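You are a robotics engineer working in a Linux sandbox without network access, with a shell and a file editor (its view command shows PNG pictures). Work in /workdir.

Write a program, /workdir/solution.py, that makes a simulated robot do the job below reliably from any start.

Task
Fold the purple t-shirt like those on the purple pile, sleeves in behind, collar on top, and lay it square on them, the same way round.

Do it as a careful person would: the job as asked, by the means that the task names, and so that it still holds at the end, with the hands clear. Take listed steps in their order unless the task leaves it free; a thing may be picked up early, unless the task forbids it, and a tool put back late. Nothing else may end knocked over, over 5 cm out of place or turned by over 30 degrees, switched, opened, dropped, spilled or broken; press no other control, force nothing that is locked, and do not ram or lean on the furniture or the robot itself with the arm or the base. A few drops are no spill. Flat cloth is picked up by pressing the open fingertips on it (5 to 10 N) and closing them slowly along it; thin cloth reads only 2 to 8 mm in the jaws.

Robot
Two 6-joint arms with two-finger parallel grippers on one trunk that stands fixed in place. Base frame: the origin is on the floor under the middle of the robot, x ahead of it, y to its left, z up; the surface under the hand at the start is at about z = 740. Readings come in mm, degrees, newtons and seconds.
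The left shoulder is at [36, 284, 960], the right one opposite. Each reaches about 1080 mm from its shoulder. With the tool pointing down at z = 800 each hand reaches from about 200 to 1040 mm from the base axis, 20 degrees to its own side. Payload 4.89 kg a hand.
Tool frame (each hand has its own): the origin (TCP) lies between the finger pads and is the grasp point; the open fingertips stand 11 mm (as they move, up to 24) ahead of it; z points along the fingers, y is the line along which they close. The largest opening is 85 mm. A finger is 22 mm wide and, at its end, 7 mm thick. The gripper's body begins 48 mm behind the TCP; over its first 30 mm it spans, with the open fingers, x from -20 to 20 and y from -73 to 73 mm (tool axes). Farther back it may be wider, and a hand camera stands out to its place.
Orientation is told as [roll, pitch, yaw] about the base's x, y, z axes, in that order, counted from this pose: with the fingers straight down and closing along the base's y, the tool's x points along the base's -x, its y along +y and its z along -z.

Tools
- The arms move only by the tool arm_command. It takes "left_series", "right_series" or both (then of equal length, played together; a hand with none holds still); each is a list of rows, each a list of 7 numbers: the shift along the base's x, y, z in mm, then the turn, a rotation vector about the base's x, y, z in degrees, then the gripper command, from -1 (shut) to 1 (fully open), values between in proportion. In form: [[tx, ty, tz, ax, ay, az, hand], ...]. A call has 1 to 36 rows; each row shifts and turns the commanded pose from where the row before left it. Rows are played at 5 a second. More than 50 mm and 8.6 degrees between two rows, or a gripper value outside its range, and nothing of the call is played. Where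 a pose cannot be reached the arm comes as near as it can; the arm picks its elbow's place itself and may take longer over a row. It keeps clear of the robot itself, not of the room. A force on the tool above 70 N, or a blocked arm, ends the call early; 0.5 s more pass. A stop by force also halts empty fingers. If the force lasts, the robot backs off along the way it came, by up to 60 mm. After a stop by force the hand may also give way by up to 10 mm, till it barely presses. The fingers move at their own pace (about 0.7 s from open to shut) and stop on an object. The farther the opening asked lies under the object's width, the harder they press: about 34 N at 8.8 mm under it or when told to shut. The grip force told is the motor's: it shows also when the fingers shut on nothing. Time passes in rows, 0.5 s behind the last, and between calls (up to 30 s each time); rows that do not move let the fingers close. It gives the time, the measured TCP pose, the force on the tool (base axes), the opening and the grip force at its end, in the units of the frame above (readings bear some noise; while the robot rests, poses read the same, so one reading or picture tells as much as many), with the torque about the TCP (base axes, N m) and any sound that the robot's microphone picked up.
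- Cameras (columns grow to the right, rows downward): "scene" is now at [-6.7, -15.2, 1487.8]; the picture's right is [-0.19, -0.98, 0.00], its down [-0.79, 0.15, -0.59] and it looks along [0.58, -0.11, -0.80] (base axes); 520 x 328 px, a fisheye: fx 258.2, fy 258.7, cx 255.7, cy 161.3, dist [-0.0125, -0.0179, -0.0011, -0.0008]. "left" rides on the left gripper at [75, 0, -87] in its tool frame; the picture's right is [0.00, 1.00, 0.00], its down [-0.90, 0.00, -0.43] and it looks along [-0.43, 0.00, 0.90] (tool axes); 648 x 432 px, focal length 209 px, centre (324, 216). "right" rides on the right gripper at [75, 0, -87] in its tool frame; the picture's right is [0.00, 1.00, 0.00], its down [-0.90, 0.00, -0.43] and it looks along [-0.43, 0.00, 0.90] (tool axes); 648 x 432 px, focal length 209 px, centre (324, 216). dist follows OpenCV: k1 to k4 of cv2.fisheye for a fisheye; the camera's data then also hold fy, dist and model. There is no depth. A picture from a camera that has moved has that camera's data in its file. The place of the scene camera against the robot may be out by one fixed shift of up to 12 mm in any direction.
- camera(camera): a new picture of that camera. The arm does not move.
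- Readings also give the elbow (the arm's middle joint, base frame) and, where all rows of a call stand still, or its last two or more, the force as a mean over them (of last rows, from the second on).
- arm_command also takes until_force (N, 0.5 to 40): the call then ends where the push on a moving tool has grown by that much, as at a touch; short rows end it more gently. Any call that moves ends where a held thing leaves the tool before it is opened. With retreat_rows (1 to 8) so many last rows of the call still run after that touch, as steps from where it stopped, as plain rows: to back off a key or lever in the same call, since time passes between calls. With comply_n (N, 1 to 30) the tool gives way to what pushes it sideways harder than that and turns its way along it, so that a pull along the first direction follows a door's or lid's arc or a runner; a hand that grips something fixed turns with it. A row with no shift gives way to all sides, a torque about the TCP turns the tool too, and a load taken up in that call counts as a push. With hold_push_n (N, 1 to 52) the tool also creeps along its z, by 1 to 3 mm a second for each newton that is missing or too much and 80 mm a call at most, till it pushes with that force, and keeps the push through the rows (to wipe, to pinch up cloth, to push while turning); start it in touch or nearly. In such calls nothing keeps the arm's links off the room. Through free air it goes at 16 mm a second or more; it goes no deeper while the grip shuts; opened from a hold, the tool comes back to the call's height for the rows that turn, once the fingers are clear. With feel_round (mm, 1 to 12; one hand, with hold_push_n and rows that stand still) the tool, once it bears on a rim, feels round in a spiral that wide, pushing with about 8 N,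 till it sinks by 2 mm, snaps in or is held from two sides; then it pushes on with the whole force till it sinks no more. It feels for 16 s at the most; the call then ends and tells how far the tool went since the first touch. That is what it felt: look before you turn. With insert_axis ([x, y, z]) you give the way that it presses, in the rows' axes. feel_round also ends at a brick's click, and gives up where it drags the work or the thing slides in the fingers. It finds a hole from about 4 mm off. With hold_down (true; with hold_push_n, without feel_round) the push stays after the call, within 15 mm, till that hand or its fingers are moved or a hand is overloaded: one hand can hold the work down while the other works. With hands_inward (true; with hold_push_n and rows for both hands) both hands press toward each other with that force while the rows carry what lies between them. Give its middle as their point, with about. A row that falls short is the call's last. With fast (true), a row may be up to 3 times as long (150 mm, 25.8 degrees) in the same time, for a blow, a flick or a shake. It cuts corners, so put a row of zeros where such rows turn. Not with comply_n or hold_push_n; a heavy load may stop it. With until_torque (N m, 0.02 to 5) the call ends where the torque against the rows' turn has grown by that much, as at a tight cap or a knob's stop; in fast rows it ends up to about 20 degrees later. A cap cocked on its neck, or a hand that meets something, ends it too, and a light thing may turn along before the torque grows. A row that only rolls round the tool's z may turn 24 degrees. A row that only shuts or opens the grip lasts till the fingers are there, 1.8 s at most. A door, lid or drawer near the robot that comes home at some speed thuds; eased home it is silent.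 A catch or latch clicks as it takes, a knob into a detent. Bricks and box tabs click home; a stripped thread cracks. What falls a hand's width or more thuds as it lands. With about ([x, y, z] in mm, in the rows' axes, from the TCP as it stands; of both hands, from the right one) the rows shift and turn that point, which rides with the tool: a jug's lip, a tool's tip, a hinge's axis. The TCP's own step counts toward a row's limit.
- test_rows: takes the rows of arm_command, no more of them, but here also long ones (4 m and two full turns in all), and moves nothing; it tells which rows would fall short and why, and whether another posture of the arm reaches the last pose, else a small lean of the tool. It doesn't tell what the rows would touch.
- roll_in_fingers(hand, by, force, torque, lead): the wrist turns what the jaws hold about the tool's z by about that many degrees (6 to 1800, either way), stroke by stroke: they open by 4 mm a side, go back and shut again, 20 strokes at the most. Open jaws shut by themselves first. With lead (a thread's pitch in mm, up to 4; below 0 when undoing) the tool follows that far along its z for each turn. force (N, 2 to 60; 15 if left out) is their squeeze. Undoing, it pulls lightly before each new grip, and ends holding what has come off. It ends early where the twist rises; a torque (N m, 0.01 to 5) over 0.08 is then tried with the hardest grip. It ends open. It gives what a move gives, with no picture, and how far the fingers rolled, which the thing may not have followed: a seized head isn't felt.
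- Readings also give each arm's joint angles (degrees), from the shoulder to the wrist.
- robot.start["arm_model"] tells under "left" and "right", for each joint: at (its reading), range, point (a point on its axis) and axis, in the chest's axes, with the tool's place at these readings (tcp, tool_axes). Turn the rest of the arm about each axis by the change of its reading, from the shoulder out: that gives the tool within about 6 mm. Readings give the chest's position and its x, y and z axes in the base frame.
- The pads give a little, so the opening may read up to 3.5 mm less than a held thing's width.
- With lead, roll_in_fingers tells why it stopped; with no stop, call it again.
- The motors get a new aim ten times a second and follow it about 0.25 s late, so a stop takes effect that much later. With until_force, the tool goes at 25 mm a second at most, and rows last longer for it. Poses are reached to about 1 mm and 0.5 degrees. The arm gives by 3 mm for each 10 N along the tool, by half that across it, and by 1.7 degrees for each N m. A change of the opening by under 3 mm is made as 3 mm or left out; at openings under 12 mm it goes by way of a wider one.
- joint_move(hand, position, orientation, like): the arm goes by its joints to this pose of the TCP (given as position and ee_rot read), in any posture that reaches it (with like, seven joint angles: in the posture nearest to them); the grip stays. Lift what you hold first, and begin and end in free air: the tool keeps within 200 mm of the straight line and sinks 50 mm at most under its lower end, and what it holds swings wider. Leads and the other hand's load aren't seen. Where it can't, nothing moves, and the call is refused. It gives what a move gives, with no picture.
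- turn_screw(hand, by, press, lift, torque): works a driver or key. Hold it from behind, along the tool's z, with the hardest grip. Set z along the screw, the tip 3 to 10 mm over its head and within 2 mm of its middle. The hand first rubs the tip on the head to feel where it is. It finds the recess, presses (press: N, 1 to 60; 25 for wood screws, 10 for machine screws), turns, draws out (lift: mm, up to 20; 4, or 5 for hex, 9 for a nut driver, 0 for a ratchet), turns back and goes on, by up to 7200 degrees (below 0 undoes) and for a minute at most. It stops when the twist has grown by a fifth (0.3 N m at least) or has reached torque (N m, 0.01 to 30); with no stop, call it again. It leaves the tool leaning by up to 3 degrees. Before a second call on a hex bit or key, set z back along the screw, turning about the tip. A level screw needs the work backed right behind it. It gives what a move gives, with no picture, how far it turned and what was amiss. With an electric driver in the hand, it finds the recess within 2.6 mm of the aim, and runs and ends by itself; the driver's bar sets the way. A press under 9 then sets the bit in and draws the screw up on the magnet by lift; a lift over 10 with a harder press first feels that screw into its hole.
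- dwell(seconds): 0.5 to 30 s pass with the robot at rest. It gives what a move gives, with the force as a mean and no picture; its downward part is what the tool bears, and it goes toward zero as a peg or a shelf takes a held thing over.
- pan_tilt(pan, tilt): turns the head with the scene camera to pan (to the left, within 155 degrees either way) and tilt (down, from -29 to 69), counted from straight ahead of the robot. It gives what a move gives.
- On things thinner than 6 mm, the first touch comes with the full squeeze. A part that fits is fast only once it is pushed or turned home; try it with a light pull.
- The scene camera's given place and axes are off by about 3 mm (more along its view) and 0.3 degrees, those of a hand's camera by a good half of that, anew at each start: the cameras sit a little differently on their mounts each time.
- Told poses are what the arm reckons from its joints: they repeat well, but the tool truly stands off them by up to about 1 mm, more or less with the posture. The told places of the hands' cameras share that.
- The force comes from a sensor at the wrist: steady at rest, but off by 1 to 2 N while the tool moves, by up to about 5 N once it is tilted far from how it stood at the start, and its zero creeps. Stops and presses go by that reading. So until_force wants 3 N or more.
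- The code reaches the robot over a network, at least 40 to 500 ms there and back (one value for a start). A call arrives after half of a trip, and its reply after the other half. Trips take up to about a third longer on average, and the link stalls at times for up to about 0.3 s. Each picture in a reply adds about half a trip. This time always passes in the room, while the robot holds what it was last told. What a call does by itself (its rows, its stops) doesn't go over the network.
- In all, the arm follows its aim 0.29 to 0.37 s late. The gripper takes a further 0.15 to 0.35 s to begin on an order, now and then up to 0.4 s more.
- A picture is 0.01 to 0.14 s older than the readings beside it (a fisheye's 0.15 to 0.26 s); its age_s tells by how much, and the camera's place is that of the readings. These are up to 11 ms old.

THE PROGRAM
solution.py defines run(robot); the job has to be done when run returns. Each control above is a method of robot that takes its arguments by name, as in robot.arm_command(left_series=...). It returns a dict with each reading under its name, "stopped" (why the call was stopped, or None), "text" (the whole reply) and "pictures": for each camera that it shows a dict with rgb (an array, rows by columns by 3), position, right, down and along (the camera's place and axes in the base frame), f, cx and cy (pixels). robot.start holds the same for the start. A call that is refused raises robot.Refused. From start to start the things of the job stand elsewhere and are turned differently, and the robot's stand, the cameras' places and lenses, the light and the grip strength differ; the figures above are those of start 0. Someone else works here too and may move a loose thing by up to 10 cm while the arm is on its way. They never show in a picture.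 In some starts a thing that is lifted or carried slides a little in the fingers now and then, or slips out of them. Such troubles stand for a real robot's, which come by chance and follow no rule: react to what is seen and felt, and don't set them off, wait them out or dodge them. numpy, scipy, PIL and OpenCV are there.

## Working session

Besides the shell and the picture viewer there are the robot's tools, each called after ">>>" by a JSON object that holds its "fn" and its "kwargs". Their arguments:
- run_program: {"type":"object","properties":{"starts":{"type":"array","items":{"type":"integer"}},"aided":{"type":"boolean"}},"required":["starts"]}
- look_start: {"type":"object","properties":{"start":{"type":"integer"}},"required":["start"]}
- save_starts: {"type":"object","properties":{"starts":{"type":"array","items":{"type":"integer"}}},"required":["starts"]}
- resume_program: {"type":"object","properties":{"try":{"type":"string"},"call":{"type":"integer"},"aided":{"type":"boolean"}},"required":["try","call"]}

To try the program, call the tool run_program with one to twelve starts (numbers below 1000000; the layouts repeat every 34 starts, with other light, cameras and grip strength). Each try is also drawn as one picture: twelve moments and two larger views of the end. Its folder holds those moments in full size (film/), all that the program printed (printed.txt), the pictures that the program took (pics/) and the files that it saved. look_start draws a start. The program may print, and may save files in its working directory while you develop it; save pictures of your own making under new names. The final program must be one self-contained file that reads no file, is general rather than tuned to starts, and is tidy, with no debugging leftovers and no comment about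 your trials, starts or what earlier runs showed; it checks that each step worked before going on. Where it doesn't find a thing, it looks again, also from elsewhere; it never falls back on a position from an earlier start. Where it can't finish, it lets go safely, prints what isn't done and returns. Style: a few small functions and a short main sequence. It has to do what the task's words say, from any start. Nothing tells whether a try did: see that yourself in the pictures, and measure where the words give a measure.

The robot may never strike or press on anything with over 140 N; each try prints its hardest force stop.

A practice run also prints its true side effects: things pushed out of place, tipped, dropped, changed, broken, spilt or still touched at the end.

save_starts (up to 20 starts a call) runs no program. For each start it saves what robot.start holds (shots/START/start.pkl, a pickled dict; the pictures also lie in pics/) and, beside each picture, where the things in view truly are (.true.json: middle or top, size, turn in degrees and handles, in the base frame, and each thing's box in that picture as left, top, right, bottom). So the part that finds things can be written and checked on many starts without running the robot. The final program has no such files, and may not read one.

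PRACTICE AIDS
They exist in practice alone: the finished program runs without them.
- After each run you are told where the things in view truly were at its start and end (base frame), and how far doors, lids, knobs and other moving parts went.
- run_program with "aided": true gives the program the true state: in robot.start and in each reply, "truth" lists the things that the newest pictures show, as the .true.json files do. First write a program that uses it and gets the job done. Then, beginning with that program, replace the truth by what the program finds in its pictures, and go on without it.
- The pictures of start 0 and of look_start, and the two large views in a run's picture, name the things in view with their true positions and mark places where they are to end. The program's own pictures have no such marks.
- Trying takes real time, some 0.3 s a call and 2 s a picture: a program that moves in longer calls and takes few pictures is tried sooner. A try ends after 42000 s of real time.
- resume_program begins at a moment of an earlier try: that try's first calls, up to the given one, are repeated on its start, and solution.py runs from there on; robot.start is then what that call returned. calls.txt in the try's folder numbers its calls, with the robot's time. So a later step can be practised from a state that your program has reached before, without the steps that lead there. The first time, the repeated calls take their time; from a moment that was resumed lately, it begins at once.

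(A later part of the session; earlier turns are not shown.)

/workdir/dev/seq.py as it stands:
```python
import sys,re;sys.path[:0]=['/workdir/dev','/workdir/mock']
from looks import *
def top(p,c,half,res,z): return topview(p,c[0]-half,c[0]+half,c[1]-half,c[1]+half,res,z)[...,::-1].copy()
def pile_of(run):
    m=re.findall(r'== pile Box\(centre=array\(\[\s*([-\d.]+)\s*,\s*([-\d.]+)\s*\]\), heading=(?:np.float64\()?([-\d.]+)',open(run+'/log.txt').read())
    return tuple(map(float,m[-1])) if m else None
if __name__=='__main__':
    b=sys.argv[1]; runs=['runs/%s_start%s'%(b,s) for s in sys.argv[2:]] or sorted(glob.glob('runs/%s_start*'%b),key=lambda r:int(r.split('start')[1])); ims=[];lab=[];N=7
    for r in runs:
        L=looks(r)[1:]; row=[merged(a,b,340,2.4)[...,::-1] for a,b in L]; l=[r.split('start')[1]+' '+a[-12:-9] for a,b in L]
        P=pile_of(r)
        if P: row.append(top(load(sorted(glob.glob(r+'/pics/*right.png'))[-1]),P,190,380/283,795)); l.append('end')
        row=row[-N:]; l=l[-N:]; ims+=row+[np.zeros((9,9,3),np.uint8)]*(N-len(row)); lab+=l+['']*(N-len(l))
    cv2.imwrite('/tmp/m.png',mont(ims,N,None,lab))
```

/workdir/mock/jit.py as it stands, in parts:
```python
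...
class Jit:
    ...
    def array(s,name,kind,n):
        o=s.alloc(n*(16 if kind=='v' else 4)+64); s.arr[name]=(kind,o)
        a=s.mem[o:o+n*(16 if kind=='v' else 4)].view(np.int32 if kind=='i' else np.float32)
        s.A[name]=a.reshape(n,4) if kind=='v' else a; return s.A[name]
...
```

```bash
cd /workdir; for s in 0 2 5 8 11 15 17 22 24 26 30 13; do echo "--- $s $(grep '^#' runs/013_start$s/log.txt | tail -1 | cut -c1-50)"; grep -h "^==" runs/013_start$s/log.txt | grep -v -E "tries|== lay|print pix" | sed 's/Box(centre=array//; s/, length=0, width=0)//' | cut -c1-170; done
```

```text
--- 0 #31 camera scene
== LOOK 0 area 34331.25 print 887.5 support 284 ([901.2,  28.7]), heading=166.01715386985873
== holds [(8.2, 510), (9.6, 510)]
== LOOK 1 area 122125.0 print 4700.0 support 504 ([583.5, 332. ]), heading=-55.772000225603236
== side 1 [0.8 1.6 3.5 1.5 0.5 0.7]
== side -1 [1.3 0.  2.  1.5 2.5 0.7]
== holds [(6.1, 490), (9.0, 400), (9.1, 400), (10.5, 510), (11.7, 510)]
== LOOK 2 area 135125.0 print 2843.75 support 485 ([316. , 229.2]), heading=-1.92824080356387
== side 1 [0.7 1.5 2.6 1.6 3.9 1.4]
== side -1 [0.  0.  1.7 1.6 0.3 1.4]
--- 2 #43 camera scene
== LOOK 0 area 34656.25 print 1206.25 support 276 ([825. , 172.5]), heading=167.72564296142804
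== holds [(8.2, 510), (9.8, 510)]
== LOOK 1 area 125156.25 print 5106.25 support 522 ([600. , 350.9]), heading=300.6045498049135
== side 1 [2.2 0.9 2.7 0.1 3.5 1.3]
== side -1 [1.8 0.8 1.3 0.1 1.5 1.3]
== holds [(6.6, 490), (9.5, 400), (10.2, 400), (10.8, 510), (17.9, 510)]
== LOOK 2 area 138525.0 print 5593.75 support 483 ([320. , 401.1]), heading=343.0181873344278
== side 1 [0.  0.9 2.9 1.  0.9 0.3]
== side -1 [0.  0.6 1.3 1.  0.1 0.3]
== holds [(3.0, 455), (7.7, 400), (8.5, 400), (10.8, 510), (11.8, 400)]
== LOOK 3 area 137350.0 print 4912.5 support 718 ([398. , 376.3]), heading=326.24981801476054
== side 1 [0.  0.  0.5 0.3 0.  1.5]
== side -1 [0.4 0.5 1.1 0.3 4.9 1.5]
--- 5 #46 camera scene
== LOOK 0 area 34700.0 print 787.5 support 285 ([870.7,  30. ]), heading=156.72659445075885
== holds [(8.2, 510), (9.7, 510)]
== LOOK 1 area 112168.75 print 4443.75 support 372 ([586.8, 320.2]), heading=313.3582476955971
== holds [(8.7, 490), (9.9, 400), (10.0, 510), (11.1, 510), (11.5, 400)]
== LOOK 2 area 152287.5 print 4662.5 support 816 ([548.7, 509.4]), heading=296.5646031893535
== side 1 [0.  0.8 0.7 0.8 0.8 0.4]
== side -1 [0.  0.3 0.9 0.8 0.8 0.4]
== plan 1.492282426489746 ([838., 374.]), heading=230 -1 ['right', 'left']
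== crease -0.025 115 bent 2.5
== second: middle 106.0 neck [ 445. -106.] 0.93 seam 310 hem 19 tip [ 329. -222.]
== TROUBLE the open side does not lie flat
== LOOK 3 area 126250.0 print 0.0 support 471 ([797.5, 416.5]), heading=231.30260369857808
--- 8 #43 camera scene
== LOOK 0 area 34487.5 print 775.0 support 303 ([864.9,  35.7]), heading=159.5164024508439
== holds [(8.2, 510), (11.0, 510)]
== LOOK 1 area 118900.0 print 4768.75 support 480 ([605. , 339.7]), heading=298.7182671253322
== side 1 [2.3 1.6 3.4 0.8 2.9 1. ]
== side -1 [1.2 0.1 1.8 0.8 0.9 1. ]
== holds [(6.2, 490), (6.6, 490), (9.1, 400), (10.0, 510), (10.6, 400)]
== LOOK 2 area 124106.25 print 5418.75 support 475 ([303.5, 287.9]), heading=6.1696058087543015
== side 1 [1.2 1.1 2.9 0.2 1.6 0.6]
== side -1 [1.6 0.3 1.  0.2 0.6 0.6]
== holds [(4.8, 455), (7.2, 400), (7.8, 400), (10.9, 510), (11.5, 510)]
== LOOK 3 area 156387.5 print 4956.25 support 880 ([475.9, 332.3]), heading=-41.188294327179364
== side 1 [0.  0.  0.2 0.1 0.1 2.3]
== side -1 [0.  0.  0.9 0.1 6.5 2.3]
--- 11 #43 camera scene
== LOOK 0 area 33862.5 print 656.25 support 287 ([921.2,  98.7]), heading=166.30680090719375
== holds [(8.2, 510), (9.6, 510)]
== LOOK 1 area 113106.25 print 4618.75 support 450 ([602.1, 325.7]), heading=300.03695143835756
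== holds [(8.1, 490), (8.6, 400), (11.0, 510), (11.1, 400), (12.9, 510)]
== LOOK 2 area 110962.5 print 500.0 support 449 ([315. , 267.8]), heading=-5.1232867180651445
== holds [(11.0, 510), (11.1, 510), (11.2, 510), (11.8, 510), (11.9, 510)]
== LOOK 3 area 114162.5 print 3218.75 support 480 ([943.9, 344.4]), heading=212.9769012778958
--- 15 #43 camera scene
== LOOK 0 area 34487.5 print 1281.25 support 277 ([994.9, 112.2]), heading=170.33154072191735
== holds [(8.2, 510), (10.0, 510)]
== LOOK 1 area 101350.0 print 3681.25 support 318 ([653. , 410.8]), heading=299.35327562766423
== holds [(7.1, 490), (9.4, 400), (10.9, 510), (11.1, 400), (12.5, 510)]
== LOOK 2 area 120450.0 print 4550.0 support 551 ([563.2, 535.1]), heading=301.5507812787564
== side 1 [1.1 1.3 2.7 0.4 5.6 2. ]
== side -1 [0.  0.3 1.1 0.4 0.3 2. ]
== holds [(3.6, 455), (7.5, 400), (11.0, 510), (11.2, 510), (11.6, 510)]
== LOOK 3 area 160231.25 print 5193.75 support 994 ([631.1, 301.1]), heading=302.80508790669796
== side 1 [0.  0.  0.9 0.7 1.3 0.4]
== side -1 [0.  0.  0.7 0.7 0.3 0.4]
--- 17 #62 camera scene
== LOOK 0 area 34143.75 print 156.25 support 290 ([ 791.9, -202.2]), heading=133.8325180297506
== holds [(8.1, 510)]
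== LOOK 1 area 119368.75 print 5118.75 support 529 ([569.4, 274.5]), heading=-59.48161329150869
== side 1 [1.8 1.5 2.5 0.3 1.1 0.8]
== side -1 [1.  0.5 1.9 0.3 1.9 0.8]
== holds [(6.0, 490), (6.9, 490), (8.6, 400), (8.9, 400), (11.1, 510)]
== LOOK 2 area 141681.25 print 4031.25 support 601 ([283.8,  88.6]), heading=358.61979185715444
== side 1 [0.6 1.3 1.9 1.4 3.9 1.6]
== side -1 [1.  0.7 1.5 1.4 1.1 1.6]
== holds [(7.8, 400), (7.8, 400), (10.4, 510), (11.3, 400), (11.4, 510)]
== LOOK 3 area 132050.0 print 4843.75 support 795 ([638.4, 536.8]), heading=235.92116171330917
== side 1 [0.  0.3 0.3 0.1 0.3 0.7]
== side -1 [1.  0.  1.8 0.1 1.1 0.7]
== plan 0.04367622059437592 ([790.4, 193.2]), heading=190 1 ['right', 'left']
== crease 0.023 -109 bent 3.7
== second: middle 81.0 neck [455.  81.] 0.87 seam 228 hem 128 tip [349. 260.]
== TROUBLE the open side does not lie flat
== LOOK 4 area 116650.0 print 0.0 support 703 ([784.6, 263.1]), heading=198.64255505328092
--- 22 #43 camera scene
== LOOK 0 area 33850.0 print 150.0 support 287 ([ 829.4, -122.6]), heading=150.1536711596976
== holds [(8.2, 510), (10.1, 510)]
== LOOK 1 area 119106.25 print 5006.25 support 391 ([597.5, 342.9]), heading=301.24998816884096
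== side 1 [0.8 1.4 2.2 2.5 0.5 0.6]
== side -1 [1.3 0.8 2.1 2.5 1.9 0.6]
== holds [(7.9, 490), (9.5, 400), (9.7, 400), (10.6, 510), (14.1, 510)]
== LOOK 2 area 119343.75 print 3918.75 support 412 ([261.4,  73.7]), heading=8.426308002454096
== side 1 [0.3 0.9 1.6 1.2 7.2 2.4]
== side -1 [0.3 0.6 1.8 1.2 0.8 2.4]
== holds [(4.7, 455), (8.1, 400), (8.2, 400), (10.8, 510), (11.6, 510)]
== LOOK 3 area 154075.0 print 4725.0 support 911 ([493.8, 218.4]), heading=316.94347573678607
== side 1 [0.  0.1 0.3 0.7 0.  1.5]
== side -1 [0.  0.  0.7 0.7 4.6 1.5]
--- 24 #43 camera scene
== LOOK 0 area 33975.0 print 287.5 support 296 ([ 883. , -117.3]), heading=158.2218117403752
== holds [(8.1, 510)]
== LOOK 1 area 66775.0 print 425.0 support 352 ([1018. ,  141.5]), heading=213.97792596513537
== holds [(10.5, 510), (11.3, 510), (12.0, 510)]
== LOOK 2 area 140331.25 print 4675.0 support 606 ([461.9, 454.3]), heading=285.39926215557915
== side 1 [0.  0.  0.9 0.1 0.  1. ]
== side -1 [0.2 0.7 1.  0.1 3.8 1. ]
== holds [(1.9, 455), (2.2, 455), (6.0, 400), (6.4, 400), (9.2, 490)]
== LOOK 3 area 150587.5 print 4506.25 support 1047 ([359.2,  52.1]), heading=360.6333647989483
== side 1 [0.  0.  0.2 0.  0.5 0.1]
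== side -1 [0.2 0.  0.2 0.  0.2 0.1]
--- 26 #59 camera scene
== LOOK 0 area 35025.0 print 1037.5 support 285 ([793.4,  72.5]), heading=161.4840923838163
== holds [(8.2, 510), (9.6, 510)]
== LOOK 1 area 127943.75 print 4887.5 support 523 ([590.9, 321.4]), heading=-60.248391620560305
== side 1 [1.8 1.6 1.7 1.  1.1 0.7]
== side -1 [0.4 0.  1.  1.  1.7 0.7]
== holds [(6.6, 490), (8.8, 400), (9.9, 510), (10.3, 400), (12.2, 510)]
== LOOK 2 area 127975.0 print 4062.5 support 595 ([379.7, 438.6]), heading=-24.290476308857187
== side 1 [2.1 1.2 1.2 0.1 5.2 1.6]
== side -1 [0.3 0.  0.4 0.1 0.1 1.6]
== holds [(2.8, 400), (2.9, 455), (3.6, 400), (11.0, 510), (11.1, 510)]
== TROUBLE a pinch missed the cloth
== LOOK 3 area 127968.75 print 3956.25 support 590 ([381. , 439.3]), heading=-24.719954286284022
== side 1 [2.  1.2 1.2 0.1 5.1 1.6]
== side -1 [0.2 0.  0.4 0.1 0.5 1.6]
== holds [(3.0, 400), (3.1, 455), (3.7, 400), (6.4, 490), (9.0, 400)]
== TROUBLE a pinch missed the cloth
== LOOK 4 area 128218.75 print 4050.0 support 598 ([380.2, 438.7]), heading=335.5372928055679
== side 1 [2.1 1.2 1.2 0.1 5.2 1.6]
== side -1 [0.3 0.  0.4 0.1 0.4 1.6]
== holds [(3.0, 455), (3.0, 400), (3.7, 400), (6.3, 490), (8.7, 400)]
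== LOOK 5 area 162425.0 print 5050.0 support 989 ([411.3, 325.3]), heading=-27.006262989835022
== side 1 [1.1 0.6 2.4 3.1 0.2 0. ]
== side -1 [1.3 0.  2.3 3.1 0.1 0. ]
--- 30 #43 camera scene
== LOOK 0 area 33318.75 print 75.0 support 291 ([749.8, -96.1]), heading=141.1757192063686
== holds [(8.2, 510), (10.1, 510)]
== LOOK 1 area 113056.25 print 0.0 support 415 ([563.4, 239.5]), heading=300.29322674937225
== holds [(10.3, 510), (10.3, 510), (10.5, 510), (12.3, 510), (18.2, 510)]
== LOOK 2 area 154312.5 print 4325.0 support 850 ([302.8, 156.4]), heading=-13.77554264785883
== side 1 [0.  0.  1.3 0.9 0.8 0.2]
== side -1 [0.  0.6 1.2 0.9 0.3 0.2]
== holds [(2.3, 455), (7.0, 400), (7.1, 400), (7.5, 400), (7.8, 400)]
== LOOK 3 area 141681.25 print 3881.25 support 742 ([355.6, 124.7]), heading=-6.764683687893461
== side 1 [0.  0.  0.5 0.2 0.  1.4]
== side -1 [0.4 0.  0.6 0.2 4.  1.4]
--- 13 #39 camera scene
== LOOK 0 area 34731.25 print 187.5 support 272 ([1092.3,  -90.7]), heading=135.51387643905218
== holds [(8.0, 510)]
== LOOK 1 area 48437.5 print 1731.25 support 239 ([ 700.9, -334.7]), heading=135.18562135075203
== holds [(8.2, 510), (11.5, 510), (11.6, 510), (11.6, 510), (17.1, 510)]
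== LOOK 2 area 41937.5 print 1331.25 support 265 ([ 442.4, -140.4]), heading=260.4019402128141
```

```bash
cd /workdir; rm -f /tmp/m.png; sed -i 's/N=6$/N=5/' dev/ov.py; python3 dev/ov.py 013 0 2 5 8 11 15; ls -la /tmp/m.png
```

```text
-rw-r--r-- 1 agent agent 3330134 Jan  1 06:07 /tmp/m.png
```

View /tmp/m.png

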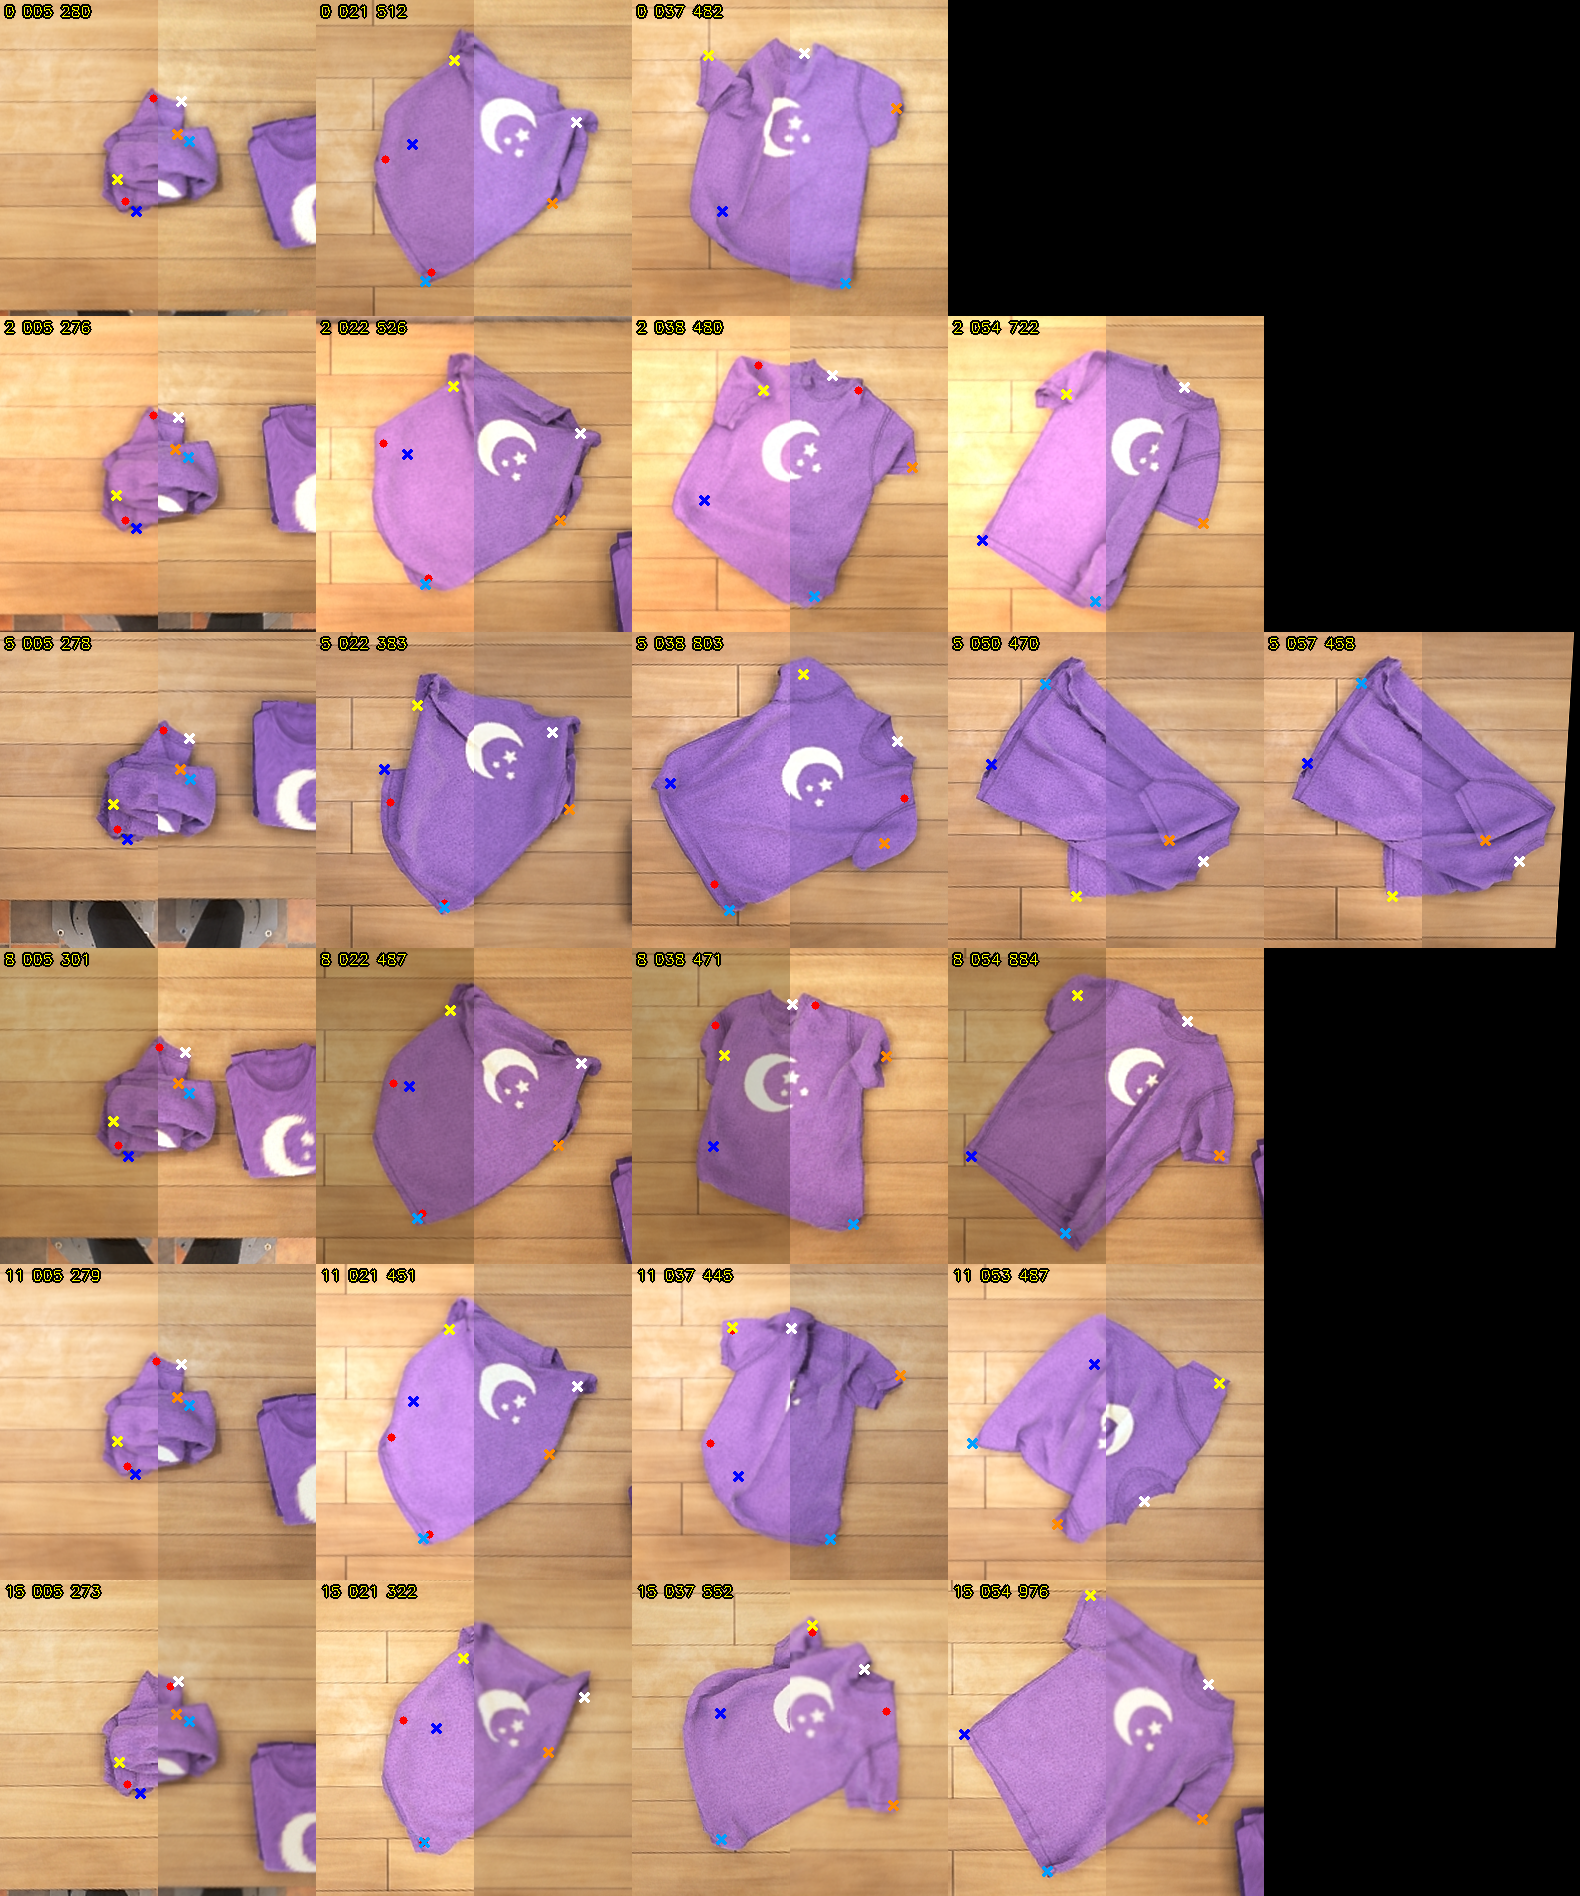

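```bash
cd /workdir; rm -f /tmp/m.png; sed -i 's/N=5$/N=6/' dev/ov.py; python3 dev/ov.py 013 17 22 24 26 30 13; grep -E "^#|^==" runs/013_start8/log.txt | cut -c1-190 | grep -v "camera"; echo; grep -E "^#" runs/012_start8/log.txt | cut -c1-40 | grep -v camera | head -30
```

```text
== {'shoulder': (446, 118), 'open_s': 30, 'tries': 9, 'relax': [2, 4], 'slack1': 6, 'first_tol': 24, 'width': (196, 210), 'back2': (10, 4), 'tilt2': 30, 'strip_tol': 45, 'in3': 0, 'dip3': 3,
#0 start t=0.0 real=0 l(555 280 1102|0 0 0|F 0 0 0|o 85.1) r(540 -151 1014|0 0 0|F 0 0 0|o 85.1) 
#1 pan_ti  t=1.1 real=3 l(555 280 1102|0 0 0|F 0 -0 -0|o 85.1) r(540 -151 1014|0 0 0|F -0 0 0|o 85.1) 
#4 arm_co  t=6.6 real=23 l(493 166 1192|-0 0 -90|F 0 0 -0|o 85.1) r(494 -94 1192|0 0 90|F -0 0 0|o 85.1) 
== LOOK 0 area 34487.5 print 775.0 support 303 Box(centre=array([864.9,  35.7]), heading=159.5164024508439, length=0, width=0)
== holds [(8.2, 510), (11.0, 510)]
#8 arm_co  t=13.3 real=97 l(423 105 771|-0 -0 63|F 0 0 2|o 40.5) r(609 26 770|0 0 95|F 0 0 0|o 40.0) 
#9 arm_co  t=19.6 real=1129 l(424 104 770|-0 -0 63|F 2 -0 7|o 6.4) r(609 26 769|-0 -0 95|F -2 -0 7|o 4.0) 
#10 arm_co  t=23.3 real=1591 l(651 194 1320|0 0 10|F -0 -0 -0|o 4.4) r(693 9 1317|-7 -19 44|F 1 1 -0|o 3.5) 
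#11 arm_co  t=26.6 real=1978 l(638 247 1320|0 0 10|F 0 -3 -1|o 4.8) r(708 -43 1318|-7 -17 44|F 0 4 -0|o 3.3) stopped in row 6 (left hand): the force on the tool changed by as much as was ask
== print pixels 690
== lay 0.0 Box(centre=array([827.,  53.]), heading=150, length=0, width=0) -1 289.81207283203935
#13 arm_co  t=33.8 real=2809 l(899 178 772|0 -0 -35|F -2 -1 2|o 4.4) r(754 -71 773|0 0 -2|F -0 2 3|o 3.3) 
#14 arm_co  t=35.2 real=2966 l(899 178 771|0 -0 -35|F 0 1 0|o 34.3) r(754 -72 772|-0 1 -2|F 0 -0 0|o 34.1) 
#15 arm_co  t=36.6 real=3064 l(900 178 886|0 0 -35|F -0 -0 -0|o 34.3) r(755 -72 887|-0 0 -2|F -0 -0 0|o 34.1) 
#16 arm_co  t=39.8 real=3073 l(636 293 1192|-0 -0 -90|F -0 -0 -0|o 85.1) r(636 33 1192|0 0 90|F 0 -0 -0|o 85.1) 
== LOOK 1 area 118900.0 print 4768.75 support 480 Box(centre=array([605. , 339.7]), heading=298.7182671253322, length=0, width=0)
== side 1 [2.3 1.6 3.4 0.8 2.9 1. ]
== side -1 [1.2 0.1 1.8 0.8 0.9 1. ]
== holds [(6.2, 490), (6.6, 490), (9.1, 400), (10.0, 510), (10.6, 400)]
#20 arm_co  t=44.7 real=3134 l(739 315 771|0 0 -15|F -0 0 1|o 39.6) r(492 258 769|-0 -0 68|F 0 -0 1|o 40.5) 
#21 arm_co  t=51.1 real=3768 l(740 314 769|0 0 -15|F 0 0 7|o 3.3) r(493 258 766|-0 -0 68|F 2 -0 7|o 5.3) 
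#22 arm_co  t=55.1 real=4084 l(645 218 1298|0 0 77|F 0 0 -1|o 3.3) r(701 -15 1297|-11 12 159|F 0 1 -1|o 3.3) 
#23 arm_co  t=57.1 real=4284 l(640 237 1298|-0 0 77|F 0 -2 -0|o 3.3) r(706 -34 1298|-10 12 159|F -1 3 -1|o 3.3) stopped in row 3 (left hand): the force on the tool changed by as much as was 
== print pixels 1
== lay 0.1 Box(centre=array([377., 278.]), heading=-15, length=0, width=0) 1 270.13681609560496
#25 arm_co  t=63.2 real=4970 l(412 408 773|0 -0 47|F -0 -2 1|o 2.9) r(342 148 772|0 -0 130|F 0 2 -0|o 3.3) 
#26 arm_co  t=64.8 real=5141 l(412 409 773|-0 -0 47|F -0 -0 -0|o 34.1) r(343 148 772|0 -0 130|F 0 -0 -0|o 34.1) 
#27 arm_co  t=66.1 real=5250 l(411 409 887|0 -0 47|F -0 0 -1|o 34.1) r(343 148 888|0 0 130|F -1 0 -0|o 34.1) 
#28 arm_co  t=70.5 real=5266 l(590 351 1192|0 -0 -90|F 0 0 -0|o 85.1) r(590 90 1192|0 0 90|F 0 -0 -0|o 85.1) 
== LOOK 2 area 124106.25 print 5418.75 support 475 Box(centre=array([303.5, 287.9]), heading=6.1696058087543015, length=0, width=0)
== side 1 [1.2 1.1 2.9 0.2 1.6 0.6]
== side -1 [1.6 0.3 1.  0.2 0.6 0.6]
== holds [(4.8, 455), (7.2, 400), (7.8, 400), (10.9, 510), (11.5, 510)]
#32 arm_co  t=74.8 real=5320 l(706 413 770|0 0 -34|F -0 -1 0|o 29.9) r(745 222 772|0 -8 78|F -0 0 0|o 29.7) 
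#33 arm_co  t=81.2 real=5999 l(707 413 766|0 0 -34|F -2 -0 7|o 2.4) r(745 222 767|0 -9 78|F -1 2 6|o 2.9) 
#34 arm_co  t=84.6 real=6343 l(653 189 1262|0 0 -31|F 0 0 -0|o 2.4) r(696 15 1261|-12 -7 82|F 0 1 -0|o 2.9) 
#35 arm_co  t=87.5 real=6584 l(642 232 1264|0 0 -31|F 0 -1 -0|o 2.4) r(708 -28 1262|-11 -6 82|F 0 2 -1|o 2.4) stopped in row 5 (left hand): the force on the tool changed by as much as was as
== print pixels 493
== lay 0.8 Box(centre=array([827.,  78.]), heading=150, length=0, width=0) -1 259.1583945049581
#37 arm_co  t=94.3 real=7186 l(892 189 771|-0 0 -76|F -1 -0 0|o 2.4) r(763 -35 773|0 0 36|F 0 1 1|o 2.9) 
#38 arm_co  t=95.8 real=7211 l(892 189 771|-0 0 -76|F -0 0 0|o 34.3) r(762 -34 771|0 0 36|F 0 0 -0|o 33.7) 
#39 arm_co  t=97.4 real=7216 l(893 189 887|0 0 -76|F 0 -0 0|o 34.3) r(763 -35 888|0 0 36|F 0 0 -0|o 33.7) 
#40 arm_co  t=99.9 real=7223 l(636 319 1191|0 -0 -90|F 0 -1 -0|o 85.1) r(636 58 1190|0 -0 90|F 0 -0 -0|o 85.1) 
== LOOK 3 area 156387.5 print 4956.25 support 880 Box(centre=array([475.9, 332.3]), heading=-41.188294327179364, length=0, width=0)
== side 1 [0.  0.  0.2 0.1 0.1 2.3]
== side -1 [0.  0.  0.9 0.1 6.5 2.3]

#0 start t=0.0 real=0 l(555 280 1102|0 0
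#1 pan_ti  t=1.1 real=3 l(555 280 1102|0
#4 arm_co  t=6.6 real=24 l(493 166 1192|
#8 arm_co  t=12.2 real=136 l(531 113 772
#9 arm_co  t=14.7 real=433 l(531 113 772
#10 arm_co  t=18.7 real=685 l(652 193 11
#11 arm_co  t=20.5 real=787 l(648 209 11
#12 arm_co  t=26.4 real=1178 l(728 155 7
#13 arm_co  t=28.9 real=1359 l(730 156 7
#14 arm_co  t=30.2 real=1434 l(730 155 8
#15 arm_co  t=33.8 real=1460 l(543 226 1
#19 arm_co  t=38.0 real=1513 l(672 213 7
#20 arm_co  t=40.6 real=1749 l(672 213 7
#21 arm_co  t=43.8 real=1983 l(638 249 1
#22 arm_co  t=46.2 real=2117 l(630 279 1
#23 arm_co  t=52.1 real=2421 l(798 300 7
#24 arm_co  t=53.7 real=2515 l(798 301 7
#25 arm_co  t=55.0 real=2574 l(799 301 8
#26 arm_co  t=57.8 real=2580 l(592 300 1
#30 arm_co  t=62.4 real=2609 l(756 322 7
#31 arm_co  t=68.8 real=2880 l(756 321 7
#32 arm_co  t=72.0 real=3051 l(631 272 1
#33 arm_co  t=73.9 real=3127 l(626 288 1
#35 arm_co  t=79.4 real=3363 l(450 459 7
#36 arm_co  t=81.7 real=3489 l(450 459 7
#37 arm_co  t=83.1 real=3527 l(451 459 8
#38 arm_co  t=85.8 real=3540 l(595 356 1
#42 arm_co  t=92.0 real=3572 l(447 479 7
#43 arm_co  t=94.2 real=3647 l(447 479 7
#44 arm_co  t=98.2 real=3756 l(629 281 1
```

View /tmp/m.png

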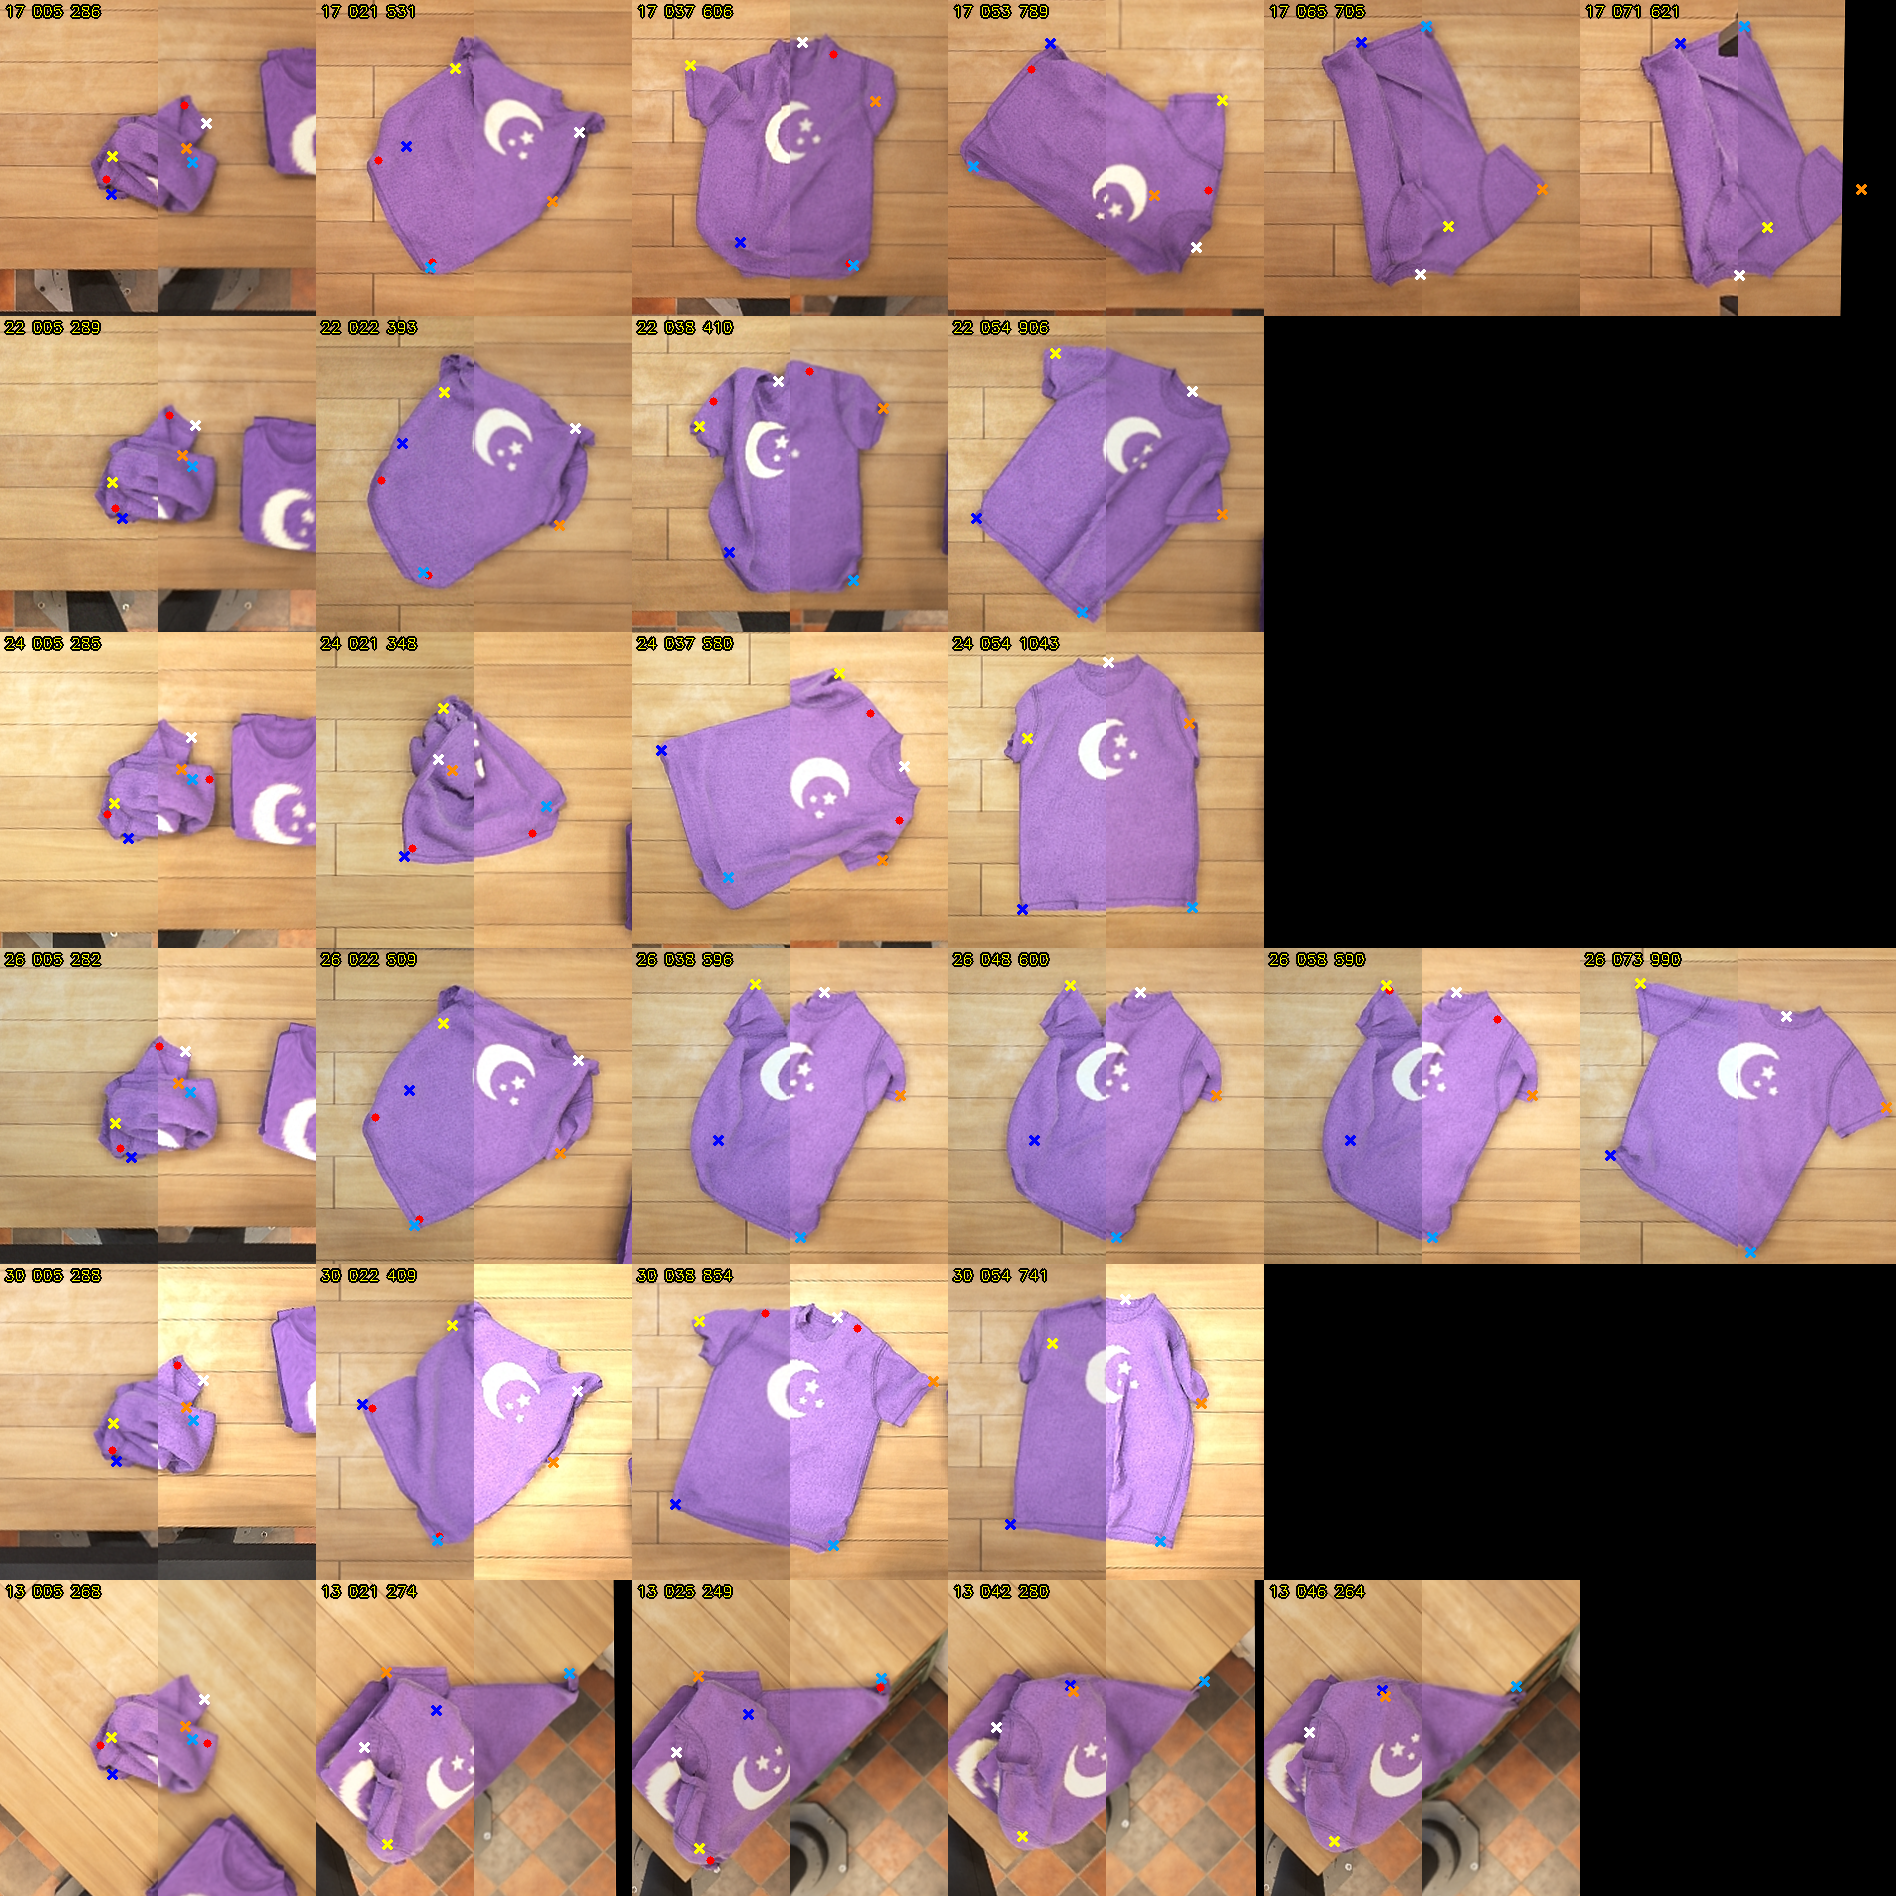

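```bash
cd /workdir; cat > dev/speed.py <<'E'
import sys,re,glob,numpy as np
from PIL import Image,ImageDraw
for b in sys.argv[1:]:
    rows=[]
    for r in sorted(glob.glob('runs/%s_start*'%b)):
        L=[(float(m[1]),float(m[2]),l) for l in open(r+'/log.txt') if (m:=re.match(r'#\d+ .* t=([\d.]+) real=(\d+)',l))]
        for a,c in zip(L,L[1:]):
            held=min(map(float,re.findall(r'o ([\d.]+)\)',a[2])))<10 and min(map(float,re.findall(r'o ([\d.]+)\)',c[2])))<10
            if held and c[0]-a[0]>1.5: rows.append(((a[1]+c[1])/2,(c[1]-a[1])/(c[0]-a[0])))
        print(r[5:],int(L[-1][1]),end='; ')
    rows=np.array(rows); print()
    for t in range(0,int(rows[:,0].max()),600):
        q=rows[(rows[:,0]>=t)&(rows[:,0]<t+600),1]
        if len(q): print(b,t,len(q),np.percentile(q,(10,50,90)).round())
E
python3 dev/speed.py 012 013; grep -n -A12 "^def pinch(" dev/sol_012.py; grep -n -A4 "def jaws" dev/sol_012.py; uptime
```

```text
012_start0 7024; 012_start11 4709; 012_start15 5206; 012_start17 5371; 012_start2 5018; 012_start22 5445; 012_start24 5570; 012_start26 5376; 012_start30 6492; 012_start4 4194; 012_start5 5243; 012_start8 4892; 
012 0 4 [66. 75. 79.]
012 600 25 [66. 82. 92.]
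012 1200 7 [77. 87. 92.]
012 1800 16 [50. 58. 71.]
012 2400 22 [37. 47. 53.]
012 3000 23 [30. 41. 49.]
012 3600 28 [28. 38. 59.]
012 4200 20 [33. 38. 48.]
012 4800 21 [21. 26. 33.]
012 5400 7 [17. 20. 21.]
012 6000 6 [24. 34. 41.]
012 6600 2 [24. 29. 34.]
013_start0 5632; 013_start11 6572; 013_start13 6284; 013_start15 6809; 013_start17 7396; 013_start2 7292; 013_start22 7178; 013_start24 7275; 013_start26 7181; 013_start30 7023; 013_start5 6435; 013_start8 7223; 
013 0 1 [159. 159. 159.]
013 600 5 [112. 129. 165.]
013 1200 17 [ 99. 120. 132.]
013 1800 10 [103. 114. 124.]
013 2400 4 [108. 120. 130.]
013 3000 6 [ 92.  97. 102.]
013 3600 16 [66. 77. 98.]
013 4200 9 [ 97. 105. 113.]
013 4800 7 [119. 121. 126.]
013 5400 8 [ 93. 101. 112.]
013 6000 11 [ 90.  98. 110.]
013 6600 6 [ 79.  92. 100.]
694:def pinch(arms, grips, opening=40.0, thickness=6.0, push=7, dip=0.0):
695-    """Presses open fingertips on the cloth and closes them; grips gives each hand its spot and closing line."""
696-    poses = {hand: pinching(hand, spot, closing, opening, [grips[other][0] for other in grips if other != hand], dip)
697-             for hand, (spot, closing) in grips.items()}
698-    above = {hand: reaching(hand, pose.point[:2], 120, pose.yaw, opening) for hand, pose in poses.items()}
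699-    if not arms.move(above, {hand: pose.shifted(z=thickness + 2) for hand, pose in poses.items()}):
700-        raise Trouble("the hands were stopped on their way to the cloth")
701-    arms.jaws(poses, [opening] * 3 + [0], hold_push_n=push, insert_axis=[0, 0, -1])
702-    if len(arms.holding()) < len(grips):
703-        raise Missed("a pinch missed the cloth")
704-
705-
706-def carry(arms, *stops, **options):
479:    def jaws(self, hands, openings, **options):
480-        """Rows that stand still, one for each opening."""
481-        return self.play({hand: [[0] * 6 + [opening / 42.5 - 1] for opening in openings] for hand in hands}, **options)
482-
483-    def to(self, spots, height, turn=0.0, lean=(0, 0)):
 06:08:36 up 18:33,  0 users,  load average: 0.27, 0.09, 0.03
```

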